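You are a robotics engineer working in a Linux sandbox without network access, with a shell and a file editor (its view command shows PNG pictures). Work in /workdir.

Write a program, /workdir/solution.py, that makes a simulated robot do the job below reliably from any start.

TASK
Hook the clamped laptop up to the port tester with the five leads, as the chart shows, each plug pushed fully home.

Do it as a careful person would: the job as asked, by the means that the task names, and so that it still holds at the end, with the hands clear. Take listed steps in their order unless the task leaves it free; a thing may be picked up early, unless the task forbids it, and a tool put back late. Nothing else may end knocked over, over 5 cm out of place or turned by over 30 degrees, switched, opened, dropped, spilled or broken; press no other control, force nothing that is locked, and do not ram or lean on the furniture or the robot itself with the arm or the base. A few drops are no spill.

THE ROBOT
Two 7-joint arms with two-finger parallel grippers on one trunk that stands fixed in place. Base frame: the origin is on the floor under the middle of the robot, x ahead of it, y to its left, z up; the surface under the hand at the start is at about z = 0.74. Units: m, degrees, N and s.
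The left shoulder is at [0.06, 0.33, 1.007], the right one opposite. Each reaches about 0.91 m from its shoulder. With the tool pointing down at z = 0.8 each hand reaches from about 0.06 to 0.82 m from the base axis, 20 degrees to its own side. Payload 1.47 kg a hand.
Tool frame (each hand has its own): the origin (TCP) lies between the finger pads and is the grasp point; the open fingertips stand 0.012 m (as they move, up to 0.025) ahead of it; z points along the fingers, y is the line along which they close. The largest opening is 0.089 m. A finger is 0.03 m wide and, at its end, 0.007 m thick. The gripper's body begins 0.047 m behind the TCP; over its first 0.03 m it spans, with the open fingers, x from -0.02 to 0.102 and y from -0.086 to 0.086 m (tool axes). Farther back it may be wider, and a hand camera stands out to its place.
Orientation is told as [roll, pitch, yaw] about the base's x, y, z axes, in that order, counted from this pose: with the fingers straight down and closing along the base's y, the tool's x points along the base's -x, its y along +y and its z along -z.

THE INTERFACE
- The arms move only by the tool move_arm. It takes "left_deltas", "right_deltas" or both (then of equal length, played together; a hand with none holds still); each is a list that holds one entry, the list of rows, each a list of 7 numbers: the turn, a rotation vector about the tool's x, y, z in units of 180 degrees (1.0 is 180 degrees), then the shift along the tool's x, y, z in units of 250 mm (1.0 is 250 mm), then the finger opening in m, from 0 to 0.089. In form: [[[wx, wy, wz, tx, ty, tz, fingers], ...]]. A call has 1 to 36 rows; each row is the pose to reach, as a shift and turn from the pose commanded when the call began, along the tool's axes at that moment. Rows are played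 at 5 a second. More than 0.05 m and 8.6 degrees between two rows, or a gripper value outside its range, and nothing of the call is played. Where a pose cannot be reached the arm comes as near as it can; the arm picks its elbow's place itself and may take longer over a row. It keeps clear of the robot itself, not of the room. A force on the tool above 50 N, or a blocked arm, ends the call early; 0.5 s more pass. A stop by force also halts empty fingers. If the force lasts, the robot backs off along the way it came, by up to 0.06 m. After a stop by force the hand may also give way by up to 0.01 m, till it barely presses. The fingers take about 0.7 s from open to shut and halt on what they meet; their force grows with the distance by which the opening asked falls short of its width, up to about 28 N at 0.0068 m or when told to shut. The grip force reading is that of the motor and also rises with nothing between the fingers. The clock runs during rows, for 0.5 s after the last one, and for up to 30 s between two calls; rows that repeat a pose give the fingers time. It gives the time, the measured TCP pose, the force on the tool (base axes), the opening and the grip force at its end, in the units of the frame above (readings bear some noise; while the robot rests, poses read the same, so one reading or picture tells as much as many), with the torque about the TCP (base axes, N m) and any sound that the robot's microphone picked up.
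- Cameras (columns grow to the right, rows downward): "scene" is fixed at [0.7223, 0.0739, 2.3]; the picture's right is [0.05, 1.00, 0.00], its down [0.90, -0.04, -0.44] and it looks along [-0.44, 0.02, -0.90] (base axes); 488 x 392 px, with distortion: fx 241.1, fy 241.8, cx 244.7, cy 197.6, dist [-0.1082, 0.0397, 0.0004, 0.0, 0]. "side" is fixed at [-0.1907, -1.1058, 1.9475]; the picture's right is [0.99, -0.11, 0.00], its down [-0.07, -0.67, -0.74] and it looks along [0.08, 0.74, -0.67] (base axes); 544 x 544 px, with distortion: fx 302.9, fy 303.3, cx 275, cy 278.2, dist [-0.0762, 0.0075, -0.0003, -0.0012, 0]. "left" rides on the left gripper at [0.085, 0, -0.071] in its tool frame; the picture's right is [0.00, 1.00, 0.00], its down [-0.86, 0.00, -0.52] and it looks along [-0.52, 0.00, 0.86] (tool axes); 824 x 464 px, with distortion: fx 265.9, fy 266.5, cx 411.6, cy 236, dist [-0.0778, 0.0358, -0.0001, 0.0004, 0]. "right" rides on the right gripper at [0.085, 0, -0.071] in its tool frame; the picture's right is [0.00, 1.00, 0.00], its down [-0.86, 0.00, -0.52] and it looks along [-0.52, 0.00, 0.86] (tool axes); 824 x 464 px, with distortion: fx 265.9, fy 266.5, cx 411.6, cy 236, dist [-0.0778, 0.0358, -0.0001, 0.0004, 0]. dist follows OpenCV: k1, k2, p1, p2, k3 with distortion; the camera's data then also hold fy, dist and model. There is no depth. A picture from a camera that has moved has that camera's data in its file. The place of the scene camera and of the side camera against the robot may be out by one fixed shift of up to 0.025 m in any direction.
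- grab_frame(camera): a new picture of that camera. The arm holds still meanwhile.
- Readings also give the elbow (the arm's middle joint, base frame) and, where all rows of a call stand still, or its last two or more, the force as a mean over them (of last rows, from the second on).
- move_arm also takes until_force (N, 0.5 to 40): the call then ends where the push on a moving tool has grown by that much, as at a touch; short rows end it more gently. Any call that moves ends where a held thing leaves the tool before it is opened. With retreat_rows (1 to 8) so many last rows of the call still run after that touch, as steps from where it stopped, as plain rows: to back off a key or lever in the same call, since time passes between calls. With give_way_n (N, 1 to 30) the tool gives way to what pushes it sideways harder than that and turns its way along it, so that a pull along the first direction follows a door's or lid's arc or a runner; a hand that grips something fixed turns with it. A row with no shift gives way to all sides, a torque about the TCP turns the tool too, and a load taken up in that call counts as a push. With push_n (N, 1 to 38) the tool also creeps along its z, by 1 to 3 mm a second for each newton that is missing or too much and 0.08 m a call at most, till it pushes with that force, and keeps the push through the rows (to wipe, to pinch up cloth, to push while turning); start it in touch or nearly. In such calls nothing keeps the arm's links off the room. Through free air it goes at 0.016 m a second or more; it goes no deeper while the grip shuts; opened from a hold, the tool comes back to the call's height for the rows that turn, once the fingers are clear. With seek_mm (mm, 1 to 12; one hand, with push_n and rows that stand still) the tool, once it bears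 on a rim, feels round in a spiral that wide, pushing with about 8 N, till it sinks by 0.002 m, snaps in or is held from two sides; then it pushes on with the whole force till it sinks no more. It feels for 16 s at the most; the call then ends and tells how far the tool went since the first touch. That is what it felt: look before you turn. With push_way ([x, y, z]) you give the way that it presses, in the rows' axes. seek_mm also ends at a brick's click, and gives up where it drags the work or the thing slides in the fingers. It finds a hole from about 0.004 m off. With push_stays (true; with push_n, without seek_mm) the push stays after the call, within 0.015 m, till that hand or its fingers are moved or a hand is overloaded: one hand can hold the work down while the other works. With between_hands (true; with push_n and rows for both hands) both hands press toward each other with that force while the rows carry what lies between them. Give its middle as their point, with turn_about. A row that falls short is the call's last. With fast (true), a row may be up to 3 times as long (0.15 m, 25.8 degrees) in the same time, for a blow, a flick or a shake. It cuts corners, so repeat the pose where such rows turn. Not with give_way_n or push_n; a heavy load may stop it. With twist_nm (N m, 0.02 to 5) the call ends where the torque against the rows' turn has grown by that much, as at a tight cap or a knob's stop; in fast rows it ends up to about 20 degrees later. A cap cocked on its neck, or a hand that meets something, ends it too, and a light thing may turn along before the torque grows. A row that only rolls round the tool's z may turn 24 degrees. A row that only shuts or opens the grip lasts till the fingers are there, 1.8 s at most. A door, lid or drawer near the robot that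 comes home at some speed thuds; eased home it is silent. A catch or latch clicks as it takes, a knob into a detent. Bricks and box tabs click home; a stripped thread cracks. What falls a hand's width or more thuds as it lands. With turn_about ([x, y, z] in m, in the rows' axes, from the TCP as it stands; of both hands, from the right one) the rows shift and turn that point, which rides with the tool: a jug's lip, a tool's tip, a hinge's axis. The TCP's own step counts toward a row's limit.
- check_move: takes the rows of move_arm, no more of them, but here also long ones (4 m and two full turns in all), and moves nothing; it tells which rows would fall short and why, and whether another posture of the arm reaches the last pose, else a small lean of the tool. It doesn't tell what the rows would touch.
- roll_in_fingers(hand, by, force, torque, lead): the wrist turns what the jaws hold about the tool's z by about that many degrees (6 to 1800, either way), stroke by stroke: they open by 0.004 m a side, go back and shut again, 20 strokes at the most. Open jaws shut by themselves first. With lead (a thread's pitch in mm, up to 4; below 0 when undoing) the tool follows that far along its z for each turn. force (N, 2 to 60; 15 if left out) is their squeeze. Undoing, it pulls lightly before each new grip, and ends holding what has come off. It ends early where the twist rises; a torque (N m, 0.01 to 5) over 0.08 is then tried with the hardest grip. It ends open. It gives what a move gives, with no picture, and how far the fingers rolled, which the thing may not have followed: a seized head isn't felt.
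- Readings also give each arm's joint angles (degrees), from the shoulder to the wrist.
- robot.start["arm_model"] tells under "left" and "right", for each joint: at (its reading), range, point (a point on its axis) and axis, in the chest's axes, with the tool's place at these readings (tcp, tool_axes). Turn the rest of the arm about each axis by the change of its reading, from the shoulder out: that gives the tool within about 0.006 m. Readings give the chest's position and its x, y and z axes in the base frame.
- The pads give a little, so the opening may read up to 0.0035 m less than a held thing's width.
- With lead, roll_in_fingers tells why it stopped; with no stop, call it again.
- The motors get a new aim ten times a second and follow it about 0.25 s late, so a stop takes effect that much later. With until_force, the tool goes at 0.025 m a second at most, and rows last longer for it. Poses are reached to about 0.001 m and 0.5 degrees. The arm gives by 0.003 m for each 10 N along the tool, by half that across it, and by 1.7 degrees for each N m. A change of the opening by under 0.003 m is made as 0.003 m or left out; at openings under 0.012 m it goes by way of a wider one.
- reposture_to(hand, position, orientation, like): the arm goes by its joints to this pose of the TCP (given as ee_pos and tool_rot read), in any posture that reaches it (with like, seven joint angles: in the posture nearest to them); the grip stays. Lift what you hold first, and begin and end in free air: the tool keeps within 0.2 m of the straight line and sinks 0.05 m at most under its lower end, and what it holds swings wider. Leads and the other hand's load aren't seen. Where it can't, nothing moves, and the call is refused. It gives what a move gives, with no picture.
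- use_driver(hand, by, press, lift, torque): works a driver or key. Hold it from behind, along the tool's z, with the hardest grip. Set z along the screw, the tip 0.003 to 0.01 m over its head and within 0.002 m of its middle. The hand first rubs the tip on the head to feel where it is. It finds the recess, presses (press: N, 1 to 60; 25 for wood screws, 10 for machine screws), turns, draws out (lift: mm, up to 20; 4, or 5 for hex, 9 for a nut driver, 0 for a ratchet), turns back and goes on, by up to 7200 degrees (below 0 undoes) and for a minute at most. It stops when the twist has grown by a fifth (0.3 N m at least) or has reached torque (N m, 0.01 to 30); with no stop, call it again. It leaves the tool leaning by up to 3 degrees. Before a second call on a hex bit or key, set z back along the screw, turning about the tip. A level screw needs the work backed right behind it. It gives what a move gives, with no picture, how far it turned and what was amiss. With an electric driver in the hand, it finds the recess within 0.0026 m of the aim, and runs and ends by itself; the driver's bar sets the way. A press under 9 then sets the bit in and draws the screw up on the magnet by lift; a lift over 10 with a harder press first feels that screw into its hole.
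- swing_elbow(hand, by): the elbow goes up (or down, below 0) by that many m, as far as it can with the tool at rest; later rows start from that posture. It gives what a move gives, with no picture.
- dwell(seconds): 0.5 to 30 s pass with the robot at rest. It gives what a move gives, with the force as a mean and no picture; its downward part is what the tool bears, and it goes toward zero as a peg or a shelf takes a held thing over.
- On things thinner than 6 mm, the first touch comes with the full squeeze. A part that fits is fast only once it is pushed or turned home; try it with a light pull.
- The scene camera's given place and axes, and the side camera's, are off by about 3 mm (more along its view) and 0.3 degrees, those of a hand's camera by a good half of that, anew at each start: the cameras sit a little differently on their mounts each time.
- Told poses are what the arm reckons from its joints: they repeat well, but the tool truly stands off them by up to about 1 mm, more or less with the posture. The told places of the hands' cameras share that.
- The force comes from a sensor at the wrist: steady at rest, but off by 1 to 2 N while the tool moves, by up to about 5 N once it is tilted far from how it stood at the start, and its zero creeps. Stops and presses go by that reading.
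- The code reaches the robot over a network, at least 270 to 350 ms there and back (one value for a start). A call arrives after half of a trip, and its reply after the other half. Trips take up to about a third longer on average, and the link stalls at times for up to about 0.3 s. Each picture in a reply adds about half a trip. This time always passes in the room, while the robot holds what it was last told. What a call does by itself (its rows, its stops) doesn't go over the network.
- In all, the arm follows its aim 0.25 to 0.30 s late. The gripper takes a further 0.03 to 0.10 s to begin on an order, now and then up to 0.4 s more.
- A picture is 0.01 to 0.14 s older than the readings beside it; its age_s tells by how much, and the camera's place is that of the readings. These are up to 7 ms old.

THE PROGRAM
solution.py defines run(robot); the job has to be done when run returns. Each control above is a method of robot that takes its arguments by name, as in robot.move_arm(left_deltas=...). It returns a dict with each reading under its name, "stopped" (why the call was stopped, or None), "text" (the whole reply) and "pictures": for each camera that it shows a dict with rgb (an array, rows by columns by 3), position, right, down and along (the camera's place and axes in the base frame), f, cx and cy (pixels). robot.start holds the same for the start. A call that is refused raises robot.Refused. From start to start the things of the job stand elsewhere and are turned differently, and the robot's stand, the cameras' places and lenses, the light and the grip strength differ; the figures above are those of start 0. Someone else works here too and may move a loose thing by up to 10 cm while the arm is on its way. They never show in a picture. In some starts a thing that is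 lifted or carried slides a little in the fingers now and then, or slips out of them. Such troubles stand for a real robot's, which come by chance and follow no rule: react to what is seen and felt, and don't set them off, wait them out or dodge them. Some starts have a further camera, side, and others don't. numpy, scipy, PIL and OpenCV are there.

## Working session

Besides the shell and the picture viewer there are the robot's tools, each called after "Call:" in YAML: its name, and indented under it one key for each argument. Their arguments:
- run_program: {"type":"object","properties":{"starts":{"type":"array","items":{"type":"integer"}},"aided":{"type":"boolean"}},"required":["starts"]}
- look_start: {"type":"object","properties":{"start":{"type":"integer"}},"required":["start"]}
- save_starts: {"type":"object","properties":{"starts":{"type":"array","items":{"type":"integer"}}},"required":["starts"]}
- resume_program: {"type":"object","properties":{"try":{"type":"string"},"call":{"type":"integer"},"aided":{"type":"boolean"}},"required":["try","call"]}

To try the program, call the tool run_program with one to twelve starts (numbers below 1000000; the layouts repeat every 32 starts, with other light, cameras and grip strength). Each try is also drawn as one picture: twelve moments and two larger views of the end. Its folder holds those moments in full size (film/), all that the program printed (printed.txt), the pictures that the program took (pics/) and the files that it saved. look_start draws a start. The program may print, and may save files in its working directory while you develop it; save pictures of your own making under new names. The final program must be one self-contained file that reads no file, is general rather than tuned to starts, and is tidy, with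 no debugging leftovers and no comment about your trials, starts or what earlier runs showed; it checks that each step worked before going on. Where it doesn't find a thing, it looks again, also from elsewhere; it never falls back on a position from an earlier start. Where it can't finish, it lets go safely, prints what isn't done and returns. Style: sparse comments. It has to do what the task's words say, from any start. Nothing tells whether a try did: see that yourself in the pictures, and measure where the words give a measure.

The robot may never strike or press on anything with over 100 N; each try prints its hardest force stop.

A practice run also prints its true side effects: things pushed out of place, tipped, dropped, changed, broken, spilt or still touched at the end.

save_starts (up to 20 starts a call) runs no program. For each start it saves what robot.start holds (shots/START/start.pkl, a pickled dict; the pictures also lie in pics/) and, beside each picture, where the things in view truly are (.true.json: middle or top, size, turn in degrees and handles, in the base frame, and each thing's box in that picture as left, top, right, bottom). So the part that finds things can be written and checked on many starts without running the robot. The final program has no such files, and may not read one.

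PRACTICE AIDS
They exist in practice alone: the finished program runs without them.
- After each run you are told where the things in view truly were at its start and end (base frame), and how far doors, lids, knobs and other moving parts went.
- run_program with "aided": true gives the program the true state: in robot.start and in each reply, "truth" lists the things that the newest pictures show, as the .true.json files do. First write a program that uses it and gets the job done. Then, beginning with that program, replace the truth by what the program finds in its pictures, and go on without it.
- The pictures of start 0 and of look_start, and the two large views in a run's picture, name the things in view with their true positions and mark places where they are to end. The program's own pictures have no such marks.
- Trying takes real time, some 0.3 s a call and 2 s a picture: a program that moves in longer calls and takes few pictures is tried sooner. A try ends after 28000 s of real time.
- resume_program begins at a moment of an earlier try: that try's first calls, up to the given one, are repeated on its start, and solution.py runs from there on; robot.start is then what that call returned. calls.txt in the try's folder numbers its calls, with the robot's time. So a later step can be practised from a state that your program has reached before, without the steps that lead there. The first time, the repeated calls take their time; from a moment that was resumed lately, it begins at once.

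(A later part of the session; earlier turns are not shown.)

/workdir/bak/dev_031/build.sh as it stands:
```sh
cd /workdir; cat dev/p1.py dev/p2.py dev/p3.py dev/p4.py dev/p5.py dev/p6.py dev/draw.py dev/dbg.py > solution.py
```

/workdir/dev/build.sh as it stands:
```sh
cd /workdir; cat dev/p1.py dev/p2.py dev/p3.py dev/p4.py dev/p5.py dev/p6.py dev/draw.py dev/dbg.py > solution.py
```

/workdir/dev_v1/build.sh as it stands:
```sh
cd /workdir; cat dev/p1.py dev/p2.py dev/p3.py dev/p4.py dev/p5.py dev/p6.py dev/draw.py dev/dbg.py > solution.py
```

```bash
cd /workdir && cat dev/p5.py
```

```text
DEVICE = {'left': 'laptop', 'right': 'tester'}
OTHER = {'left': 'right', 'right': 'left'}
WORK_DEPTH = 0.348
SAFE_DEPTH = 0.24
LEAD_SPAN = 0.41
TOW_SPAN = 0.22
LEAN = -15
GRIP_GAP = 0.004
PINCH_OPENING = 0.018
MOST_SKEW = 9
MOST_STEPS = 70
SHOULDER = np.array([0.06, 0.33])
ELBOW_OUT = [-40, 35, 80, 85, -28, 96, -140]

# A grip is the hand, the turn of its tool against the plug, its lean, how far behind the plug's middle it takes hold,
# and how far ahead of that the fingers come down to slide in round the plug.
Grip = namedtuple('Grip', 'hand flip pitch back run_in', defaults=(0, LEAN, 0.006, 0))
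Step = namedtuple('Step', 'cost kind place details')


def in_reach(hand, place, yaw, pitch):
    """Whether an arm gets its tool down on the bench at this place and yaw."""
    arm = (place + 0.25 * np.sin(np.radians(pitch)) * way(yaw)) * [1, SIDE[hand]] - SHOULDER
    return (0.24 < length(arm)) & (length(arm) < 0.70) & (bearing(arm) - 28 < SIDE[hand] * yaw) & (SIDE[hand] * yaw < 172)


def bend(first, second):
    """How far a cord turns left between its plugs once both point ahead; the laptop's plug comes first, or it would loop."""
    run = np.r_[[first.place], first.cord[:50], second.cord[:50][::-1], [second.place]]
    return wrap(np.diff(bearing(np.diff(run, axis=0)))).sum() + wrap(first.yaw) - wrap(second.yaw)


def towed(plug, along, start, ends):
    """Where a plug comes to lie when its cord, pinched so far from it, is pulled to each of the ends."""
    span, facing = max(length(plug.place - start), min(along, TOW_SPAN)), bearing(plug.place - ends)
    moves = length(plug.place - ends) > span + 0.01
    return np.where(moves[:, None], ends + span * way(facing), plug.place), np.where(moves, facing, plug.yaw), moves


class Bench:
    """What the robot sees of the devices and the leads."""

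    def __init__(self, robot):
        self.robot, self.arms = robot, Arms(robot)
        self.shift = {hand: np.zeros(3) for hand in HANDS}
        self.panel, self.plugs, self.hung, self.skew, self.filled, self.map = {}, {}, {}, {}, set(), None

    @property
    def face(self):
        return np.mean([pose[0] for pose in self.panel.values()])

    @property
    def middle(self):
        return np.mean([pose[1] for pose in self.panel.values()])

    def port(self, name, hand):
        pose, labels = self.panel[hand], [port[0] for port in PANELS[DEVICE[hand]]['ports']]
        slot = (len(labels) - 1) / 2 - labels.index(LEADS[name].ports[hand == 'right'])
        return pose[:2] + slot * PORT_PITCH * way(pose[3] + 90)

    def empty(self, name):
        return [hand for hand in HANDS if (name, hand) not in self.filled]

    def bound(self, name):
        """A lead's loose plugs, each with the hand whose device it goes into."""
        hands, plugs = self.empty(name), self.plugs[name]
        if len(hands) > len(plugs) > 0 and (plugs[0].cord[-1] - plugs[0].place) @ way(plugs[0].yaw + 90) > 0:
            hands.reverse()
        return list(zip(hands, plugs))

    def view(self, hand):
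        return View(self.arms.picture(hand), self.shift[hand])

    def above(self, hand, depth, side, height, pitch):
        """The pose that holds a hand's camera over its half of the bench."""
        turn = attitude(0, pitch)
        return np.array([self.face - depth, self.middle + side * SIDE[hand], TABLE + height]) - turn @ CAMERA, turn

    def find_panels(self):
        """Finds both rows of ports from afar, then measures them from close by; tells whether that worked."""
        pictures = self.robot.start['pictures']
        for x, y in ((0.45, 0.12), (0.38, 0.2), (0.52, 0.2), (0.45, 0.12)):
            rough = {hand: search_panel(View(pictures[hand]), DEVICE[hand]) for hand in HANDS}
            gap = rough['left'][1] - rough['right'][1]
            if min(score for score, _ in rough.values()) > 0.4 and abs(gap[0]) < 0.05 and 0.2 < gap[1] < 0.45:
                self.panel = {hand: pose for hand, (_, pose) in rough.items()}
                if self.measure_panels():
                    return True
            self.arms.move({hand: (np.array([x, y * SIDE[hand], TABLE + 0.25]), attitude(0, LEAN)) for hand in HANDS}, settle=2)
            pictures = {hand: self.arms.picture(hand) for hand in HANDS}
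        return False

    def measure_panels(self):
        self.arms.move({hand: self.above(hand, 0.33, 0.17, 0.2, 10) for hand in HANDS})
        for hand in HANDS:
            contrast, shift = mounting_shift(self.arms.picture(hand))
            self.shift[hand] = shift * (contrast > 0.2)
        self.arms.move({hand: (np.array([pose[0] - 0.022, pose[1], TABLE + 0.11]), attitude(0, LEAN))
                        for hand, pose in self.panel.items()}, settle=2)
        for hand in HANDS:
            view = self.view(hand)
            fits = [fit_panel(view, DEVICE[hand], self.panel[hand] + [0, slip * PORT_PITCH, 0, 0]) for slip in (0, -1, 1)]
            share, self.panel[hand] = max(fits, key=lambda fit: fit[0])
            if share < 0.65:
                return False
        return True

    def hidden(self, grid):
        """Where the devices stand, and what lies beyond the bench's front edge."""
        mask = grid[..., 0] < self.face - WORK_DEPTH
        for hand, pose in self.panel.items():
            mask |= (grid[..., 0] > pose[0] - 0.003) & (np.abs(grid[..., 1] - pose[1]) < PANELS[DEVICE[hand]]['half'] / 1000 + 0.03)
        return mask

    def stub(self, name, hand, skew=0, out=0.042):
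        """Where the cord of a plug that sits in its port, askew by so much, shows on the map."""
        eye = self.map.eyes[HANDS.index(hand)]
        place = self.port(name, hand) - out * way(self.panel[hand][3] + skew)
        return eye[:2] + (place - eye[:2]) * (eye[2] - TABLE - 0.003) / (eye[2] - TABLE - PORT_HEIGHT)

    def skew_of(self, name, hand):
        """How far a plug is turned in its port, and whether the map shows it there at all."""
        skews = np.arange(-40, 41)
        boots = np.stack([self.stub(name, hand, skews, out) for out in np.linspace(0.034, 0.052, 10)], 1)
        middle, *flanks = (self.map.at(self.map.share[name], boots + side * way(skews + 90)[:, None]).mean(1) for side in (0, 0.007, -0.007))
        best = ndimage.gaussian_filter1d(middle - sum(flanks) / 4 - 0.003 * np.abs(skews), 3).argmax()
        return skews[best], middle[best] > 0.3

    def step_back(self, side=0.17):
        """Both hands high over the bench, with the elbows swung out, where the wrists can turn farthest."""
        self.arms.opening = dict.fromkeys(HANDS, WIDE)
        poses = {hand: self.above(hand, 0.222, side, 0.405, 8) for hand in HANDS}
        self.arms.move(poses, settle=1)
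        for hand, (place, _) in poses.items():
            if np.abs(np.subtract(self.arms.reading[hand + '_joint angles'], ELBOW_OUT))[:3].max() > 35:
                self.arms.reposture(hand, place, [0, 8, 0], ELBOW_OUT)

    def survey(self, side=0.17):
        self.step_back(side)
        centre = np.array([self.face, self.middle])
        self.map = Map([self.view(hand) for hand in HANDS], centre + [-0.35, -0.52], centre + [0.02, 0.44], 0.001, self.hidden)
        self.skew, self.hung = {}, {}
        for port in sorted(self.filled):
            skew, shows = self.skew_of(*port)
            cord = self.map.trace(port[0], self.stub(*port, skew), skew)
            if shows and cord[0, 0] - cord[:, 0].min() > 0.02:
                self.skew[port], self.hung[port] = skew, cord
        self.filled = set(self.hung)
        for name in LEADS:
            found = [plug for plug in (self.map.plugs(name) if self.empty(name) else []) if self.is_loose(name, plug.place, 0.03)]
            self.plugs[name] = sorted(found, key=lambda plug: not plug.shows)[:len(self.empty(name))]
            self.plugs[name][1:] = [self.map.part(name, self.plugs[name][0], plug) for plug in self.plugs[name][1:]]
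        for name in LEADS:
            lacking = len(self.empty(name)) - len(self.plugs[name])
            if lacking:
                self.plugs[name] += self.covered_plugs(name)[:lacking]
            if len(self.plugs[name]) == 2 and bend(*self.plugs[name]) < 0:
                self.plugs[name].reverse()

    def is_loose(self, name, place, margin):
        return all(length(place - cord[0]) > margin for port, cord in self.hung.items() if port[0] == name)

    def covered_plugs(self, name):
        """Where plugs that don't show must lie, going by their cord."""
        def end_of(run, hidden):
            yaw = bearing(run[-1] - run[-7])
            cord = np.r_[run, run[-1] + np.outer(np.arange(1, hidden + 1), CORD_STEP * way(yaw))][::-1]
            return Plug(cord[0] + (BODY / 2 + BOOT) * way(yaw), yaw, cord[:CORD_STEPS // 2], False)

        def on_bench(run):
            return self.face - run[-1, 0] < WORK_DEPTH - 0.015

        starts = [(cord[0], self.skew[port]) for port, cord in self.hung.items() if port[0] == name]
        starts += [(plug.cord[0], plug.yaw) for plug in self.plugs[name]]
        runs = [run for start in starts for run in [self.map.trace(name, *start, CORD_STEPS)] if len(run) > CORD_STEPS // 2]
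        traced = [end_of(run, CORD_STEPS - len(run)) for run in runs]
        if runs and on_bench(runs[0]):
            return traced
        known = (cv2.dilate(self.map.clutter.astype(np.uint8), disc(0.03 / self.map.res)) > 0) | (self.face - self.map.grid[..., 0] < 0.06)
        for cord in [*self.hung.values(), *(np.r_[[plug.place], plug.cord] for plugs in self.plugs.values() for plug in plugs)]:
            known |= self.map.tube(cord, 0.012)
        cord = self.map.stray_cord(name, known)
        if cord is None or len(cord) < 24:
            return traced
        own = [plug.cord for plug in self.plugs[name]] + [run for port, run in self.hung.items() if port[0] == name]
        return [end_of(run[:-4], 0) for run in (cord, cord[::-1])
                if on_bench(run) and all(distance.cdist(run[-8:], each).min() > 0.005 for each in own)] + traced

    def room(self, name, plugs, cords=()):
        """Each cell's distance from all but these plugs and cords: from anything, from solid things, and from what mustn't be shoved."""
        own = np.zeros_like(self.map.seen)
        for cord in [*cords, *(plug.cord for plug in plugs)]:
            own |= self.map.tube(cord, 0.009)
        for plug in plugs:
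            own |= self.map.tube(plug.place + np.outer([-0.02, 0.022], way(plug.yaw)), LEADS[name].width / 2 + 0.009)
        bulky = cv2.dilate((self.map.clutter & ~self.hidden(self.map.grid)).astype(np.uint8), disc(0.024 / self.map.res)) > 0
        fixed = bulky | self.map.clutter | ~self.map.seen | (self.face - self.map.grid[..., 0] < 0.006)
        solid, cords = fixed.copy(), np.zeros_like(fixed)
        for other, lead in LEADS.items():
            # Shadows and metal come close to black and white.
            lying = self.map.share[other] > 0.4 if np.ptp(lead.tint) else (self.map.share[other] > 0.85) & ~own
            solid |= (cv2.morphologyEx((self.map.share[other] > 0.85).astype(np.uint8), cv2.MORPH_OPEN, disc(0.01 / self.map.res)) > 0) & ~own
            for each in self.plugs[other]:
                if not any(each is plug for plug in plugs):
                    lying |= self.map.tube(each.cord, 0.002)
                    solid |= self.map.tube(each.place + np.outer([-0.017, 0.014], way(each.yaw)), lead.width / 2)
            for port, cord in self.hung.items():
                if port[0] == other:
                    raised = self.map.tube(cord[:17] - [0.005, 0], 0.016) | self.map.tube(self.port(*port) - [[0, 0], [0.045, 0]], 0.035)
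                    lying |= self.map.tube(cord, 0.002)
                    fixed |= raised | (self.map.tube(cord, 0.002) & (other != name))
                    solid |= raised
            cords |= lying & ~(own & (other == name))
        return [cv2.distanceTransform(1 - taken.astype(np.uint8), cv2.DIST_L2, 3) * self.map.res for taken in (solid | cords, solid, fixed)]


class Planner(Bench):
    """Chooses the next step: plug in, lay a plug elsewhere, or draw it into the open by its cord."""

    def __init__(self, robot):
        super().__init__(robot)
        self.history = []

    def tried(self, name, kind, place):
        return sum(lead == name and step.kind == kind and np.linalg.norm(step.place - place) < 0.02 for lead, step in self.history)

    def can_work(self, hand, place, yaw, pitch=LEAN):
        """Whether a hand gets down here, with its body short of the devices and of the bottles beside the tester."""
        x, y = np.moveaxis(patch(place, yaw, np.array([0.02, -0.102]) + 0.0013 * pitch, [-0.075, 0, 0.075]), -1, 0)
        return in_reach(hand, place, wrap(yaw), pitch) & np.all(self.face - x > np.where(y < self.middle - 0.34, 0.045, 0), -1)

    def grips(self, place, yaw, pitch=LEAN):
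        """The grips that reach a place, the handiest first."""
        grips = [Grip(hand, flip, pitch) for flip in (0, 180) for hand in HANDS if self.can_work(hand, place, yaw + flip, pitch)]
        return sorted(grips, key=lambda grip: (grip.flip, -SIDE[grip.hand] * place[1]))

    def grasp_room(self, name, place, yaw, room, ahead=0.012):
        reach = LEADS[name].width / 2 + GRIP_GAP + 0.007
        return self.map.at(room, patch(place, yaw, np.linspace(-0.021, ahead, 11), np.linspace(-reach, reach, 11))).min(-1)

    def takes(self, name, plug, rooms):
        """The grips that get round a plug, with what each costs, the best first."""
        aheads = np.array([0, 0.015, 0.03, 0.045])
        free, flat, safe = (self.grasp_room(name, plug.place + np.outer(aheads, way(plug.yaw)), plug.yaw, room) > 0.0015 for room in rooms)
        kinds = [(3.5 * (ahead > 0), LEAN, ahead) for ahead in aheads[free & np.minimum.accumulate(safe)][:1]] + [(1.5, 0, 0)] * int(flat[0])
        return [(cost, grip._replace(run_in=ahead)) for cost, pitch, ahead in sorted(kinds) for grip in self.grips(plug.place, plug.yaw, pitch)
                if plug.shows and self.can_work(grip.hand, plug.place + ahead * way(plug.yaw), plug.yaw + grip.flip, pitch)]

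    def slack(self, name, place, span):
        """Whether so much cord reaches from a lead's plugged-in end to this place."""
        return np.all([length(place - self.port(*port) + [0.038, 0]) < span for port in self.filled if port[0] == name], 0)

    def pinned(self, name, plug):
        """Whether a plug's cord crosses one that is plugged in."""
        return any(distance.cdist(plug.cord[:40], cord).min() < 0.004 for port, cord in self.hung.items() if port[0] != name)

    def hindrance(self, name, hand, partner):
        """What it costs to plug in while the other plug lies here: the cord would loop across it, or tow it along."""
        gap = self.port(name, hand) - partner
        return 5 * (SIDE[hand] * gap[..., 1] < 0.07) + 3 * (length(gap) > LEAD_SPAN)

    def awkward(self, name, place, yaw, room, bound_for, beside=None):
        """How hard it is to take up a plug that lies here or a little short of here, with its partner beside it."""
        places = np.array([place, place + 0.02 * way(yaw)])
        lands = self.grasp_room(name, places, yaw, room).min(0)
        if beside:
            gaps = patch(*beside, np.arange(0.014, -0.1, -0.014), [0]) - place[..., None, :]
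            lands = np.clip(length(gaps).min(-1) - 0.024, 0, lands)
        takers = [self.can_work(hand, places, yaw + flip).all(0) for hand in (bound_for, OTHER[bound_for]) for flip in (0, 180)]
        buried = 3 + 10 * np.maximum(0, 0.21 - self.face + place[..., 0])
        return buried * np.maximum(0, 1 - lands / 0.01) + np.maximum(0, 1 - lands / 0.04) + 3 * ~np.any(takers, 0) + ~takers[0]

    def drags(self, name, plug, bound_for):
        """The best pull from each place where a lead's cord can be pinched, so that this plug comes to lie in the open."""
        partner = next((other for other in self.plugs[name] if other is not plug), None)
        hung = [cord for port, cord in self.hung.items() if port[0] == name]
        rest = ([partner.cord] if partner else hung + [np.zeros((0, 2))])[0]
        cord = np.r_[plug.cord, rest[::-1]]
        marks = np.r_[:len(plug.cord), CORD_STEPS - len(rest):CORD_STEPS]
        bodies = np.concatenate([patch(each.place, each.yaw, np.linspace(-0.018, 0.02, 6), [-0.007, 0.007]) for each in self.plugs[name]])
        (room, _, safe), reach = self.room(name, self.plugs[name], hung), PINCH_OPENING / 2 + 0.007
        brink = [self.face - 0.32, -np.inf]
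        swings, pulls = (grid.ravel() for grid in np.meshgrid(np.arange(-60, 61, 12), np.arange(0.03, 0.4, 0.015)))
        for i in range(5, len(cord) - (5 if partner else 28), 3):
            start, yaw = cord[i], bearing(cord[i - 2] - cord[min(i + 2, len(cord) - 1)])
            grips = sorted(self.grips(start, yaw, 0), key=lambda grip: abs(wrap(yaw + grip.flip)) > 90)
            if not (grips and 0.012 < length(cord[i - 2] - cord[i + 2]) < 0.02 and self.face - start[0] < WORK_DEPTH - 0.01):
                continue
            apart, along = np.abs(marks - marks[i]) * CORD_STEP, BODY / 2 + BOOT + marks[i] * CORD_STEP
            fingers = patch(start, yaw, np.linspace(-0.015, 0.015, 9), np.linspace(-reach, reach, 9))
            free = np.clip(distance.cdist(fingers, np.r_[bodies, cord[apart > 0.06]]).min(1) - 0.003, 0, self.map.at(room, fingers))
            bare = self.map.at(self.map.share[name], cord[i - 2:i + 3]).mean() > 0.3
            pinch = 5 * max(0, 1 - free.min() / 0.004) + 10 * np.mean(free == 0) + 6 * (not bare) + 3 * self.tried(name, 'drag', start)
            pinch += 20 * (self.map.at(safe, np.maximum(fingers, brink)).min() < 0.002)
            ends = start + pulls[:, None] * way(bearing(start - plug.place) + swings)
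            *lie, moves = towed(plug, along, start, ends)
            turns = wrap(lie[1] - bearing(plug.place - start))
            deepest = SAFE_DEPTH + 0.04 * (self.face - ends[:, 0] < 0.3)
            fits = moves & (0.24 < ends[:, 0]) & (ends[:, 0] < self.face - 0.06) & (self.face - lie[0][:, 0] < deepest)
            fits &= self.slack(name, ends, LEAD_SPAN - marks[i] * CORD_STEP) & (self.map.at(safe, np.maximum(ends, brink)) > 0.02)
            track = np.linspace(start, ends, 30, axis=1)
            gaps = np.minimum(self.map.at(room, track), length(track[:, :, None] - np.r_[bodies, cord[apart > 0.2]]).min(-1) - 0.002)
            sweeps = np.any((gaps < 0.008) & (self.face - track[..., 0] < WORK_DEPTH - 0.012), 1)
            costs, beside = pinch + 4 * sweeps + 0.01 * np.abs(swings) + 2 * pulls + 4 * max(0, along - TOW_SPAN), None
            if partner:
                *beside, follows = towed(partner, BODY + 2 * BOOT + CORD_STEPS * CORD_STEP - along, start, ends)
                fits &= ~follows | (self.face - beside[0][:, 0] < deepest)
                before = self.awkward(name, partner.place, partner.yaw, room, OTHER[bound_for])
                costs += np.maximum(0, self.awkward(name, *beside, room, OTHER[bound_for]) - before) / 2
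                costs += 30 * np.maximum(0, self.face - ends[:, 0] - 0.27) * (self.face - beside[0][:, 0] > 0.22)
            costs += self.awkward(name, *lie, room, bound_for, beside)
            for grip in grips:
                options = np.where(fits & self.can_work(grip.hand, ends, yaw + grip.flip + turns, 0), costs, np.inf)
                k = options.argmin()
                if options[k] < np.inf:
                    yield Step(options[k] + 0.5 * (abs(wrap(yaw + grip.flip)) > 90), 'drag', start,
                               (grip.hand, (start, yaw + grip.flip), (ends[k], yaw + grip.flip + turns[k]), 0.06 if sweeps[k] else 0.008))

    def best_spot(self, name, plug, grip, bound_for, room):
        """The cost, place and yaw of an open spot in the middle for a held plug to be taken up from again."""
        grids = np.meshgrid(SIDE[bound_for] * np.array([60, 35, 15, -15]), np.arange(0.12, 0.285, 0.01), np.arange(-0.2, 0.2, 0.01))
        yaws, depths, sides = (grid.ravel() for grid in grids)
        places = np.c_[self.face - depths, self.middle + sides]
        takes = self.can_work(bound_for, places, yaws) & self.can_work(bound_for, places, yaws + 40 * SIDE[bound_for])
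        costs = (3 * np.maximum(0, 1 - self.grasp_room(name, places, yaws, room, 0.027) / 0.015) + 5 * ~takes +
                 4 * np.abs(sides) + 4 * np.abs(depths - 0.23) + 0.01 * np.abs(SIDE[bound_for] * yaws - 35))
        for other in self.plugs[name]:
            if other is not plug:
                costs += 20 * np.maximum(0, length(places - other.place) - 0.34)
                costs += self.hindrance(name, OTHER[bound_for], places - [0, 0.015 * SIDE[bound_for]])
        costs[~(self.can_work(grip.hand, places, yaws + grip.flip, grip.pitch) & self.slack(name, places, LEAD_SPAN - 0.05))] = np.inf
        k = costs.argmin()
        return (costs[k], places[k], yaws[k]) if costs[k] < 9 else (9, plug.place, plug.yaw)

    def spare_spot(self, name, plug, grip, bound_for):
        return self.best_spot(name, plug, grip, bound_for, self.room(name, [plug])[0])[1:]

    def hoist(self, name, hand, crossing):
        """Poses that draw a lead up and out of a crossing by one plug, then lay its tail down in the open, untwisted."""
        side, crossing = SIDE[hand], np.maximum(crossing, [self.face - 0.21, -1])
        depths, asides = (grid.ravel() for grid in np.meshgrid(np.arange(0.22, 0.285, 0.01), np.arange(0.14, 0.26, 0.01)))
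        tails = self.port(name, hand) - np.c_[depths, side * asides]
        room = self.map.at(self.room(name, self.plugs[name])[0], tails + 0.025 * way(55 * side))
        tail = tails[np.argmin(3 * np.maximum(0, 1 - room / 0.045) + 10 * np.abs(tails[:, 1] - self.middle) + 8 * np.abs(depths - 0.27))]
        route = ((crossing, 0.2, -40, -35), (crossing, 0.58, -40, -65), (tail, 0.58, 15, -70), (tail, 0.535, 15, -70),
                 (tail + 0.06 * way(55 * side), 0.475, 15, -65), (tail + 0.27 * way(77 * side), 0.27, 15, -30))
        return [(np.r_[place, TABLE + height], attitude(yaw * side, pitch)) for place, height, yaw, pitch in route]

    def covers(self, name, other):
        """Where a loose lead, or its own other half, lies across one that isn't begun."""
        plugs = self.plugs[name] * (len(self.empty(name)) == 2)
        if other != name:
            return [place for plug in plugs for each in self.plugs[other] for place in self.map.beneath(name, plug.cord, other, each.cord)]
        return [place for plug in plugs[1:] for place in plug.cord[:45] if length(plugs[0].cord[:45] - place).min() < 0.008][:1]

    def draws(self, name):
        """The ways to plug in a lead after drawing it out of a tangle."""
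        crossings = [place for other in LEADS for place in self.covers(name, other)]
        if not crossings or any(self.pinned(name, plug) for plug in self.plugs[name]):
            return
        crossing, linked = np.mean(crossings, 0), any(self.covers(name, other) and self.covers(other, name) for other in LEADS)
        for plug in self.plugs[name]:
            for cost, grip in self.takes(name, plug, self.room(name, [plug])):
                if grip.pitch and not grip.flip:
                    cost += 2 * length(self.port(name, grip.hand) - crossing) + 2 * self.tried(name, 'plug_in', plug.place)
                    yield Step(cost + (-0.5 if linked else 4), 'plug_in', plug.place, (plug, grip, self.hoist(name, grip.hand, crossing)))

    def steps(self, name):
        """All else that could be done next about a lead."""
        pairs = self.bound(name)
        rooms = {hand: self.room(name, [plug]) for hand, plug in pairs}
        takes = {hand: self.takes(name, plug, rooms[hand]) for hand, plug in pairs}
        ready = {hand: any(cost == 0 for cost, _ in takes[hand]) for hand in takes}
        stray = max(pairs, key=lambda pair: SIDE[pair[0]] * (self.middle - pair[1].place[1]), default=[None])[0]
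        for hand, plug in pairs:
            under, waits = self.pinned(name, plug), len(self.empty(name)) == 2 and not ready.get(OTHER[hand])
            tries = {kind: self.tried(name, kind, plug.place) for kind in ('plug_in', 'relay')}
            for cost, grip in takes[hand]:
                if grip.hand == hand and grip.pitch and not grip.flip:
                    cost += sum(self.hindrance(name, hand, other.place) for _, other in pairs if other is not plug)
                    cost += length(self.port(name, hand) - plug.place) + 4 * waits + 0.5 * under
                    yield Step(cost + 2 * tries['plug_in'], 'plug_in', plug.place, (plug, grip))
            if takes[hand]:
                effort, grip = takes[hand][tries['relay'] % len(takes[hand])]
                cost, place, yaw = self.best_spot(name, plug, grip, hand, rooms[hand][0])
                idle = length(place - plug.place) < 0.025 and abs(wrap(yaw - plug.yaw)) < 25
                cost += effort + 1.5 + 1.5 * waits + 3 * under + 3 * (ready[hand] and hand != stray) + 6 * idle
                yield Step(cost + 3 * tries['relay'], 'relay', plug.place, (plug, grip, (place, yaw)))
            drag = min(self.drags(name, plug, hand), key=lambda step: step.cost, default=None)
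            if drag:
                needless = ready[hand] and not (under and hand == stray)
                yield drag._replace(cost=drag.cost + 1 + needless * (3 if any(tries.values()) else 9))

    def rank(self, name):
        """Leads that are begun come first, then those that lie in the middle."""
        aside = abs(np.mean([plug.place[1] for plug in self.plugs[name]]) - self.middle)
        return 20 * aside - 8 * (len(self.empty(name)) == 1) - 5 * any(lead == name for lead, _ in self.history[-1:])

    def next_step(self):
        for (name, hand), skew in self.skew.items():
            if abs(skew) > MOST_SKEW and self.tried(name, 'press_again', self.port(name, hand)) < 3:
                return name, Step(0, 'press_again', self.port(name, hand), (hand,))
        best = (np.inf, None, None)
        for rank, name in sorted((self.rank(name), name) for name in LEADS if self.plugs[name]):
            if rank > best[0]:
                break
            covered = any(self.covers(name, other) for other in LEADS if other != name)
            options = [(step.cost + 2 * max(0, step.cost - 4.5) + 8 * covered, step) for step in self.steps(name)]
            options += [(step.cost, step) for step in self.draws(name)]
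            best = min([best] + [(rank + cost, name, step) for cost, step in options], key=lambda option: option[0])
        return best[1:]
```

```bash
cd /workdir && cat dev/p6.py; cat dev/dbg.py
```

```text
def grasp_pose(place, yaw, grip):
    """Leaning fingers reach down to the bench; upright ones stay above the cords beside a plug."""
    turn = attitude(yaw + grip.flip, grip.pitch)
    return np.r_[place - grip.back * way(yaw + grip.flip), TABLE + (0.0044 if grip.pitch else 0.003)] - FINGER * turn[:, 2], turn


class Job(Planner):
    """Carries the steps out."""

    def __init__(self, robot):
        super().__init__(robot)
        self.seats, self.tipped = {}, {}

    def approach(self, hand, place, turn):
        """Brings one hand to a pose over the bench while the other steps aside."""
        goals = {hand: (place, turn), OTHER[hand]: (np.array([0.38, -0.52 * SIDE[hand], 1.1]), attitude(-20 * SIDE[hand]))}
        return self.arms.move(goals, settle=1) or self.arms.move({hand: goals[hand]}, settle=1)

    def lower(self, hand, place, turn):
        """Sets the fingers down by feel; tells how far above the aim they came to rest."""
        self.arms.move({hand: (place + 0.02 * UP, turn)})
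        self.arms.move({hand: (place, turn)}, step=0.004, until_force=5, settle=1)
        return self.arms.pose(hand)[0][2] - place[2]

    def let_go(self, hand, opening):
        self.arms.grip(hand, opening)
        self.arms.shift(hand, [-0.01, 0, TABLE + 0.13 - self.arms.pose(hand)[0][2]])

    def holds(self, hand, *widths):
        return self.arms.opening[hand] == 0 and any(abs(self.arms.reading[hand + '_opening'] - width) < 0.0013 for width in widths)

    def pick(self, name, plug, grip):
        """Takes a plug up, flat or on its side; gives the TCP's height at which it had lain, or None."""
        lead, arms, hand, yaw = LEADS[name], self.arms, grip.hand, plug.yaw + grip.flip
        arms.opening[hand] = lead.width + 2 * GRIP_GAP
        over = next((p for p in plug.place + np.outer([0.05, 0.025], way(yaw)) if self.can_work(hand, p, yaw, grip.pitch)), plug.place)
        if not self.approach(hand, np.r_[over, TABLE + 0.115], attitude(yaw, grip.pitch)):
            return None
        *lie, contrast = fit_plug(self.view(hand), name, plug.place, plug.yaw)
        if contrast < 0.45:
            return None
        place, turn = grasp_pose(*lie, grip)
        rest = self.lower(hand, place + np.r_[grip.run_in * way(lie[1]), 0], turn)
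        if rest < 0.003 and (not grip.run_in or arms.move({hand: (place + (rest + 0.001) * UP, turn)}, step=0.004, until_force=7, settle=1)):
            arms.grip(hand, 0)
        level = arms.pose(hand)[0][2]
        if self.holds(hand, lead.width, lead.height):
            arms.shift(hand, np.r_[-0.02 * way(plug.yaw), 0.11], step=0.03)
        if self.holds(hand, lead.width, lead.height):
            return level
        self.let_go(hand, lead.width + 2 * GRIP_GAP)
        return None

    def hand_over(self, name, giver, level, taker):
        """Passes a plug that was on its side to the other hand, which takes it by its edges; gives that grip's level."""
        lead, arms = LEADS[name], self.arms
        meeting = np.array([self.face - 0.22, self.middle, TABLE + 0.13])
        place, turn = grasp_pose(np.zeros(2), 0, taker)

        def rolled(hand, offset, turn):
            roll = Rotation.from_euler('x', -45 * SIDE[hand], degrees=True).as_matrix()
            return meeting + roll @ offset, roll @ turn

        give = rolled(giver.hand, [-giver.back, 0, level - TABLE - lead.width / 2], attitude())
        take = rolled(taker.hand, place - (TABLE + lead.height / 2) * UP, turn)
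        arms.opening[taker.hand] = lead.width + 0.014
        if (arms.move({giver.hand: give}, step=0.03, settle=1) and arms.move({taker.hand: (take[0] - 0.08 * take[1][:, 2], take[1])})
                and arms.move({taker.hand: take}, step=0.005, until_force=4, settle=1)):
            arms.grip(taker.hand, 0)
        passed = self.holds(taker.hand, lead.width)
        leaves = giver.hand if passed else taker.hand
        arms.grip(leaves, lead.width + 0.014)
        arms.shift(leaves, -0.08 * arms.pose(leaves)[1][:, 2], step=0.02)
        self.approach(OTHER[leaves], meeting, turn)
        return place[2] if passed else None

    def put_down(self, name, grip, level, spot):
        place, turn = grasp_pose(*spot, grip)
        if self.arms.reading[grip.hand + '_opening'] > 0.002:
            halfway = attitude((self.arms.reading[grip.hand + '_tool_rot'][2] + wrap(spot[1] + grip.flip)) / 2, grip.pitch)
            self.arms.move({grip.hand: (np.r_[(self.arms.pose(grip.hand)[0] + place)[:2] / 2, level + 0.11], halfway)}, step=0.03)
            self.arms.move({grip.hand: (np.r_[place[:2], level + 0.11], turn)}, step=0.03)
            self.lower(grip.hand, np.r_[place[:2], level + 0.0005], turn)
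        self.let_go(grip.hand, LEADS[name].width + 2 * GRIP_GAP)

    def relay(self, name, plug, grip, spot):
        level = self.pick(name, plug, grip)
        if level is not None:
            self.put_down(name, grip, level, spot)

    def push(self, hand, home, turn, force):
        """Pushes straight at the panel; gives how far the tool has got beyond the plug's home."""
        self.arms.move({hand: (home + 0.016 * heading(self.panel[hand][3])[0], turn)}, step=0.0016, until_force=force)
        return self.arms.pose(hand)[0][0] - home[0]

    def insert(self, name, grip, level, high):
        """Pushes the held plug into its port; tells whether it snapped home."""
        lead, arms, hand = LEADS[name], self.arms, grip.hand
        ahead, turn = heading(self.panel[hand][3])[0], attitude(self.panel[hand][3], LEAN)
        home = np.r_[self.port(name, hand), level + PORT_HEIGHT - lead.height / 2] - (BODY / 2 + grip.back + FINGER * turn[0, 2]) * ahead
        before, snaps = home - (lead.tip + 0.011) * ahead, arms.sounds.count('snap')

        def pending():
            return arms.sounds.count('snap') == snaps and self.holds(hand, lead.width)

        if high:
            arms.move({hand: (np.r_[(arms.pose(hand)[0] + before)[:2] / 2, TABLE + 0.21], turn)}, step=0.03)
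        if not (arms.move({hand: (before + 0.06 * UP, turn)}, step=0.03) and self.holds(hand, lead.width)):
            return False
        if arms.move({hand: (before, turn)}, step=0.005, until_force=5, settle=1):
            depth = self.push(hand, home, turn, 26)
            if pending() and depth < -0.005:
                arms.move({hand: (home + (depth - 0.003) * ahead, turn)}, step=0.01, settle=1)
                arms.play({hand: [np.zeros(6)] * 5}, push_n=24, seek_mm=6, push_way=[float(v) for v in ahead @ turn])
                depth = arms.pose(hand)[0][0] - home[0]
            if pending() and depth > -0.005:
                # The fingers may have met the panel first: take the plug farther back.
                arms.grip(hand, lead.width + 0.004)
                arms.shift(hand, -0.005 * ahead, step=0.01, settle=1)
                arms.grip(hand, 0)
                if pending():
                    self.push(hand, arms.pose(hand)[0], turn, 33)
            if arms.sounds.count('snap') > snaps:
                self.seats[name, hand] = (arms.pose(hand)[0] + (grip.back - 0.012) * ahead, turn)
                return True
            arms.shift(hand, (before - arms.pose(hand)[0]) @ ahead * ahead, step=0.004)
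        arms.shift(hand, 0.06 * UP - 0.005 * ahead, step=0.02)
        return False

    def plug_in(self, name, plug, grip, detour=()):
        lead, hand = LEADS[name], grip.hand
        if length(self.tipped.pop(name, np.inf) - plug.place) < 0.04 and self.can_work(OTHER[hand], plug.place, plug.yaw, 0):
            grip = Grip(OTHER[hand], 0, 0, -0.02)
        level = self.pick(name, plug, grip)
        if level is None:
            return
        if grip.hand != hand and not self.holds(grip.hand, lead.width):
            taker = Grip(hand, back=0.013)
            taken = self.hand_over(name, grip, level, taker)
            if taken is not None:
                grip, level = taker, taken
        for pose in detour:
            if self.holds(hand, lead.width):
                self.arms.move({hand: pose}, step=0.016, settle=7)
        if not self.holds(hand, lead.width):
            spot = self.spare_spot(name, plug, grip, OTHER[grip.hand])
            if not self.holds(grip.hand, lead.width):
                self.tipped[name] = spot[0]
            self.put_down(name, grip, level, spot)
        # A second plug is carried high to take its cord over the bench, unless that would lift another cord along.
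        elif self.insert(name, grip, level, len(self.empty(name)) == 1 and not self.pinned(name, plug)):
            self.filled.add((name, hand))
            self.let_go(hand, lead.width + 2 * GRIP_GAP)
        else:
            self.put_down(name, grip, level, self.spare_spot(name, plug, grip, hand))

    def press_again(self, name, hand):
        """Sets a plug straight in its port and pushes it home; counts the port as empty if the fingers find nothing there."""
        arms, width, skew = self.arms, LEADS[name].width, self.skew[name, hand]
        (place, turn), mouth = self.seats[name, hand], np.r_[self.port(name, hand), 0]
        arms.opening[hand] = width + 2 * GRIP_GAP
        for angle in (skew, 0) if abs(skew) > 5 else (0,):
            swing = Rotation.from_euler('z', angle, degrees=True).as_matrix()
            askew = mouth + swing @ (place - mouth), swing @ turn
            if self.approach(hand, askew[0] + 0.07 * UP, askew[1]) and arms.move({hand: askew}, step=0.005, until_force=5, settle=1):
                if arms.grip(hand, 0) < width / 2:
                    self.filled.remove((name, hand))
                elif self.holds(hand, width):
                    arms.move({hand: (place, turn)}, step=0.002)
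                    self.push(hand, place, turn, 26)
                break
        self.let_go(hand, width + 2 * GRIP_GAP)

    def drag(self, name, hand, start, end, lift):
        arms, turn, level = self.arms, attitude(start[1]), TABLE + FINGER - 0.0003
        arms.opening[hand] = PINCH_OPENING
        if not self.approach(hand, np.r_[start[0], TABLE + 0.12], turn):
            return
        if self.lower(hand, np.r_[start[0], level], turn) < 0.0025 and 0.001 < arms.grip(hand, 0) < 0.005:
            route = [(start[0], lift, turn), (end[0], lift, attitude(end[1])), (end[0], 0.008, attitude(end[1]))]
            for place, height, turn in route[:2 + (lift > 0.008)]:
                if not arms.move({hand: (np.r_[place, level + height], turn)}, step=0.008, until_force=4):
                    break
        self.let_go(hand, PINCH_OPENING)

    def look_for_step(self):
        for side in (0.17, 0.27, 0.12):
            self.survey(side)
            name, step = self.next_step()
            if step or not any(map(self.empty, LEADS)):
                break
        return name, step

    def work(self):
        pressed, pops = False, 0
        for _ in range(MOST_STEPS):
            name, step = self.look_for_step()
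            if step and self.arms.sounds.count('pop') == pops:
                self.history.append((name, step))
                getattr(self, step.kind)(name, *step.details)
                pressed &= step.kind == 'press_again'
            elif pressed and not step:
                return
            else:
                # A tug on a cord can ease a plug out of its latch and leave it in its port.
                for port in sorted(self.filled, key=lambda port: port[1]):
                    self.press_again(*port)
                pressed, pops = True, self.arms.sounds.count('pop')
        self.survey()

    def stand_down(self):
        """Sets down what a hand still holds, and raises both hands."""
        for hand in HANDS:
            if self.arms.opening[hand] == 0:
                self.arms.shift(hand, (TABLE + FINGER - self.arms.pose(hand)[0][2]) * UP, step=0.004, until_force=4)
                self.let_go(hand, self.arms.reading[hand + '_opening'] + 2 * GRIP_GAP)
            self.arms.shift(hand, max(0, TABLE + 0.25 - self.arms.pose(hand)[0][2]) * UP)


def run(robot):
    job = Job(robot)
    try:
        if job.find_panels():
            job.work()
        else:
            print('The ports were not found.')
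    except robot.Refused as refusal:
        print('A move was refused:', refusal)
    finally:
        job.stand_down()
    for name, lead in LEADS.items():
        for hand in (hand for hand in HANDS if hand in job.empty(name) or abs(job.skew.get((name, hand), 0)) > MOST_SKEW):
            print(f'Not done: the {name} lead is not home in the {DEVICE[hand]}, port {lead.ports[hand == "right"]}.')


import pickle, traceback
np.set_printoptions(precision=3, suppress=True, linewidth=200)
class Spy:
    def __init__(s, r): s.r, s.n, s.start, s.clock, s.last = r, 0, r.start, 0, {}
    def __getattr__(s, k):
        f = getattr(s.r, k)
        if k == 'Refused': return f
        def g(*a, **kw):
            o = f(*a, **kw); s.n += 1; s.clock = o.get('clock', s.clock)
            if k == 'grab_frame': s.last[kw['camera']] = s.n; s.truth = o.get('truth')
            st = o.get('stopped')
            if o.get('heard') and o['heard'] != 'snap': log('  !! heard', o['heard'], 'call', s.n)
            if k == 'reposture_to': log('  reposture', kw['hand'])
            if st and 'as much as was asked' not in st: log('  !! stopped', st[:110], 'call', s.n)
            if 'out of reach' in o.get('text', '') or 'fell short' in o.get('text', ''): log('  !! reach', s.n, [l for l in o['text'].split('\n') if 'reach' in l or 'short' in l][0][:150])
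            return o
        return g
LOG = open('log.txt', 'w')
def log(*a): print(*a, file=LOG, flush=True)
class Dbg(Job):
    k = -1; story = ''
    def survey(s, *a):
        was = set(s.filled); r = super().survey(*a); s.k += 1
        if was - s.filled: log('  !! unseated', was - s.filled); s.story += ' (unseated)'
        s.im, s.P = draw(s.map, s.plugs, s.hung)
        s.save('')
        pickle.dump(dict(shift=s.shift, panel=s.panel, filled=was, pics=dict(s.robot.last), call=s.robot.n, history=[(n, t.kind, t.place) for n, t in s.history]), open(f's{s.k:02d}.pkl', 'wb'))
        if any(abs(v) > 5 for v in s.skew.values()): log('  skew', {k: int(v) for k, v in s.skew.items() if abs(v) > 5})
        miss = [n for n in LEADS if len(s.plugs[n]) < len(s.empty(n))]
        if miss: log(f'  !! survey {s.k} misses', miss); s.story += '?'
        return r
    def save(s, tag):
        cv2.putText(s.im, f'{s.k} {tag}', (5, 45), 0, 0.7, (0, 255, 255), 2); cv2.imwrite(f'm{s.k:02d}.png', s.im)
    def next_step(s):
        name, t = super().next_step()
        if t:
            log(f'{s.k} t={s.robot.clock:.0f} call {s.robot.n}', told(s, name, t)); mark(s.im, s.P, t); s.save(f'{t.kind} {name} c{t.cost:.1f}')
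            s.story += ' ' + ('L' if t.kind == 'plug_in' and len(t.details) > 2 else 'D' if t.kind == 'drag' and t.details[3] > 0.01 else dict(drag='d', relay='r', plug_in='I', press_again='S')[t.kind]) + name[0] + ('%.0f' % t.cost if t.cost > 3.5 else '')
        return name, t
    def pick(s, *a):
        r = super().pick(*a); s.story += '~' * bool(a[2].run_in)
        if r is None: s.story += '!'; log('   !! pick failed')
        return r
    def insert(s, *a):
        r = super().insert(*a)
        if not r: s.story += '!!'; log('   !! insert failed')
        return r
    def lower(s, hand, place, turn):
        r = super().lower(hand, place, turn)
        if r > 0.002: log('   lower rest %.4f' % r); s.story += '^'
        return r
    def holds(s, hand, *w):
        r = super().holds(hand, *w)
        if not r: log('   !! opening', s.arms.reading[hand + '_opening'])
        return r
    def push(s, hand, home, turn, force):
        r = super().push(hand, home, turn, force); e = (s.arms.pose(hand)[0] - home) * 1000
        ok = 'snap' in str(s.arms.reading.get('heard'))
        if s.again: s.deep = e; s.story += '(snap)' * ok; return r
        if not ok or abs(e).max() > 2.5: log('   push', force, e, s.arms.reading.get('heard'))
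        if not ok: s.story += ' (nosnap)'
        return r
    def hand_over(s, *a): s.story += '(hand)'; return super().hand_over(*a)
    def press_again(s, *a): s.story += 'P'; s.again = True; super().press_again(*a); s.again = False; log('   again', a, s.deep)
    again = False; deep = None
def logged(f, pick):
    def g(*a):
        r = f(*a); log('   ', f.__name__, '%.2f' % r[pick], r[1] * 1000 if f.__name__ == 'mounting_shift' else ''); return r
    return g
search_panel, fit_panel, mounting_shift, fit_plug = logged(search_panel, 0), logged(fit_panel, 0), logged(mounting_shift, 0), logged(fit_plug, 2)
def run(robot):
    j = Dbg(Spy(robot))
    try: j.find_panels() and j.work(); j.stand_down()
    except Exception: log(traceback.format_exc()); j.story += ' EXC'
    print(len(j.filled), 'filled', j.story)
```

```bash
cd /workdir && sh dev/build.sh && python -c "import solution" && rm -f log.txt; cat dev/lg.sh; cat dev/ms.py | head -30; ls runs | tail -12
```

```text
grep -v "reposture\|fit_\|search_\|mounting\|again" runs/$1/log.txt | sed 's/ t=[0-9]* call [0-9]*//' | cut -c1-130 | awk -v a=$2 -v b=$3 '/^[0-9]/{k=$1} k>=a && k<=b'
import sys,glob; sys.path.insert(0,'dev'); import mont
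r=sys.argv[1]; ks=[int(k) for k in sys.argv[2:]]
fs=[f'runs/{r}/m{k:02d}.png' for k in ks]
mont.mont(fs,'v/a.png',3 if len(fs)>4 else 2,z=0.7 if len(fs)>4 else 1)
033_start69
033_start71
033_start77
034_start39
034_start45
034_start73
035_start105
035_start39
035_start45
035_start47
035_start68
035_start73
```

Call:
run_program:
  starts: [47,105,79,41]

```text
start 47: the program ran to its end; ended at 647 s after 308 calls; force stops 0; side effects: none; picture: runs/036_start47/film.png
truly, at the start (base frame, m): power lead middle [0.379, 0.154, 0.744]; power plug middle [0.511, 0.11, 0.746], turned -124.0 degrees; power plug middle [0.476, 0.06, 0.746], turned -114.0 degrees; network lead middle [0.447, -0.245, 0.743]; network plug middle [0.584, -0.225, 0.747], turned -94.0 degrees; network plug middle [0.581, -0.283, 0.747], turned -94.0 degrees; video lead middle [0.441, -0.021, 0.743]; video plug middle [0.56, 0.048, 0.746], turned -72.0 degrees; video plug middle [0.578, -0.007, 0.746], turned -72.0 degrees; data lead middle [0.323, 0.158, 0.744]; data plug middle [0.435, 0.238, 0.746], turned -67.0 degrees; data plug middle [0.456, 0.185, 0.745], turned -72.0 degrees; sound lead middle [0.427, -0.107, 0.743]; sound plug middle [0.565, -0.081, 0.745], turned -91.0 degrees; sound plug middle [0.563, -0.139, 0.745], turned -91.0 degrees; swab tube middle [0.625, -0.387, 0.784], turned -90.0 degrees
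truly, at the end (base frame, m): power lead middle [0.519, 0.08, 0.761]; power plug middle [0.621, 0.243, 0.782], turned -89.0 degrees; power plug middle [0.621, -0.083, 0.782], turned -91.0 degrees; network lead middle [0.518, 0.047, 0.763]; network plug middle [0.622, 0.21, 0.782], turned -90.0 degrees; network plug middle [0.622, -0.116, 0.782], turned -91.0 degrees; video lead middle [0.519, 0.014, 0.76]; video plug middle [0.62, 0.176, 0.782], turned -90.0 degrees; video plug middle [0.62, -0.15, 0.781], turned -90.0 degrees; data lead middle [0.53, -0.036, 0.764]; data plug middle [0.62, 0.143, 0.782], turned -90.0 degrees; data plug middle [0.621, -0.216, 0.782], turned -90.0 degrees; sound lead middle [0.53, -0.069, 0.76]; sound plug middle [0.623, 0.111, 0.782], turned -89.0 degrees; sound plug middle [0.623, -0.248, 0.782], turned -91.0 degrees; swab tube middle [0.625, -0.387, 0.784], turned -90.0 degrees
10 filled  Iv Iv ds Is Is Ld Id dp dp Ip Ip dn dn rn In InPPPPPPPPPP

start 105: the program ran to its end; ended at 890 s after 390 calls; force stops 0; side effects: none; picture: runs/036_start105/film.png
truly, at the start (base frame, m): power lead middle [0.473, 0.009, 0.744]; power plug middle [0.563, 0.112, 0.746], turned -52.0 degrees; power plug middle [0.598, 0.067, 0.746], turned -54.0 degrees; network lead middle [0.433, -0.314, 0.743]; network plug middle [0.552, -0.241, 0.747], turned -70.0 degrees; network plug middle [0.571, -0.295, 0.747], turned -70.0 degrees; video lead middle [0.405, 0.015, 0.745]; video plug middle [0.532, 0.059, 0.746], turned -81.0 degrees; video plug middle [0.544, 0.004, 0.746], turned -89.0 degrees; data lead middle [0.341, 0.22, 0.743]; data plug middle [0.47, 0.268, 0.745], turned -82.0 degrees; data plug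 middle [0.478, 0.211, 0.745], turned -82.0 degrees; sound lead middle [0.435, -0.039, 0.744]; sound plug middle [0.573, -0.041, 0.746], turned -106.0 degrees; sound plug middle [0.563, -0.098, 0.745], turned -101.0 degrees; swab tube middle [0.625, -0.387, 0.784], turned -90.0 degrees
truly, at the end (base frame, m): power lead middle [0.521, 0.083, 0.762]; power plug middle [0.621, 0.243, 0.782], turned -90.0 degrees; power plug middle [0.621, -0.084, 0.782], turned -90.0 degrees; network lead middle [0.52, 0.045, 0.758]; network plug middle [0.622, 0.21, 0.782], turned -90.0 degrees; network plug middle [0.623, -0.117, 0.782], turned -90.0 degrees; video lead middle [0.518, 0.014, 0.764]; video plug middle [0.621, -0.149, 0.782], turned 90.0 degrees; video plug middle [0.62, 0.176, 0.782], turned 90.0 degrees; data lead middle [0.531, -0.036, 0.762]; data plug middle [0.62, 0.143, 0.781], turned -90.0 degrees; data plug middle [0.621, -0.215, 0.782], turned -90.0 degrees; sound lead middle [0.53, -0.069, 0.76]; sound plug middle [0.623, 0.111, 0.782], turned -90.0 degrees; sound plug middle [0.623, -0.249, 0.782], turned -91.0 degrees; swab tube middle [0.625, -0.387, 0.784], turned -90.0 degrees
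10 filled  Ls (nosnap) Is dn dn rn4 In In rd Id Id dp Lp8~ dp rp Ip dv5^ dv5 dv rv Lv IvPPPPPPPPPP

start 79: the program ran to its end; ended at 693 s after 317 calls; force stops 0; side effects: none; picture: runs/036_start79/film.png
truly, at the start (base frame, m): power lead middle [0.379, 0.154, 0.744]; power plug middle [0.511, 0.11, 0.746], turned -124.0 degrees; power plug middle [0.476, 0.06, 0.746], turned -114.0 degrees; network lead middle [0.447, -0.245, 0.743]; network plug middle [0.584, -0.225, 0.747], turned -94.0 degrees; network plug middle [0.581, -0.283, 0.747], turned -94.0 degrees; video lead middle [0.441, -0.021, 0.743]; video plug middle [0.56, 0.048, 0.746], turned -72.0 degrees; video plug middle [0.578, -0.007, 0.746], turned -72.0 degrees; data lead middle [0.323, 0.158, 0.744]; data plug middle [0.435, 0.238, 0.746], turned -67.0 degrees; data plug middle [0.456, 0.185, 0.745], turned -72.0 degrees; sound lead middle [0.427, -0.107, 0.743]; sound plug middle [0.565, -0.081, 0.745], turned -91.0 degrees; sound plug middle [0.563, -0.139, 0.745], turned -91.0 degrees; swab tube middle [0.625, -0.387, 0.784], turned -90.0 degrees
truly, at the end (base frame, m): power lead middle [0.518, 0.08, 0.762]; power plug middle [0.621, -0.084, 0.781], turned 90.0 degrees; power plug middle [0.621, 0.243, 0.782], turned 90.0 degrees; network lead middle [0.519, 0.046, 0.762]; network plug middle [0.622, 0.209, 0.782], turned -90.0 degrees; network plug middle [0.622, -0.117, 0.782], turned -90.0 degrees; video lead middle [0.52, 0.014, 0.758]; video plug middle [0.62, 0.176, 0.782], turned -89.0 degrees; video plug middle [0.621, -0.15, 0.782], turned -90.0 degrees; data lead middle [0.53, -0.036, 0.764]; data plug middle [0.62, 0.143, 0.782],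 turned -90.0 degrees; data plug middle [0.621, -0.216, 0.782], turned -90.0 degrees; sound lead middle [0.53, -0.07, 0.761]; sound plug middle [0.623, 0.111, 0.782], turned -90.0 degrees; sound plug middle [0.623, -0.249, 0.782], turned -90.0 degrees; swab tube middle [0.625, -0.387, 0.784], turned -90.0 degrees
10 filled  Iv Iv ds Is ds Is Ld Id dp Lp4~ Ip dn dn rn In InPPPPPPPPPP

start 41: the program ran to its end; ended at 738 s after 329 calls; force stops 0; side effects: none; picture: runs/036_start41/film.png
truly, at the start (base frame, m): power lead middle [0.473, 0.009, 0.744]; power plug middle [0.563, 0.112, 0.746], turned -52.0 degrees; power plug middle [0.598, 0.067, 0.746], turned -54.0 degrees; network lead middle [0.433, -0.314, 0.743]; network plug middle [0.552, -0.241, 0.747], turned -70.0 degrees; network plug middle [0.571, -0.295, 0.747], turned -70.0 degrees; video lead middle [0.405, 0.015, 0.745]; video plug middle [0.532, 0.059, 0.746], turned -81.0 degrees; video plug middle [0.544, 0.004, 0.746], turned -89.0 degrees; data lead middle [0.341, 0.22, 0.743]; data plug middle [0.47, 0.268, 0.745], turned -82.0 degrees; data plug middle [0.478, 0.211, 0.745], turned -82.0 degrees; sound lead middle [0.435, -0.039, 0.744]; sound plug middle [0.573, -0.041, 0.746], turned -106.0 degrees; sound plug middle [0.563, -0.098, 0.745], turned -101.0 degrees; swab tube middle [0.625, -0.387, 0.784], turned -90.0 degrees
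truly, at the end (base frame, m): power lead middle [0.518, 0.08, 0.762]; power plug middle [0.621, 0.243, 0.782], turned -90.0 degrees; power plug middle [0.621, -0.084, 0.782], turned -91.0 degrees; network lead middle [0.52, 0.047, 0.758]; network plug middle [0.622, 0.209, 0.782], turned -90.0 degrees; network plug middle [0.623, -0.116, 0.782], turned -90.0 degrees; video lead middle [0.525, 0.007, 0.773]; video plug middle [0.62, 0.176, 0.782], turned 90.0 degrees; video plug middle [0.621, -0.149, 0.782], turned -90.0 degrees; data lead middle [0.531, -0.036, 0.762]; data plug middle [0.62, 0.143, 0.782], turned -90.0 degrees; data plug middle [0.621, -0.216, 0.782], turned -90.0 degrees; sound lead middle [0.531, -0.069, 0.759]; sound plug middle [0.623, 0.111, 0.782], turned -89.0 degrees; sound plug middle [0.623, -0.249, 0.782], turned -90.0 degrees; swab tube middle [0.625, -0.387, 0.784], turned -90.0 degrees
10 filled  Ls Is dn dn rn4 In In rd Id Id dp dv Lv Iv dp Ip IpPPPPPPPPPP
```

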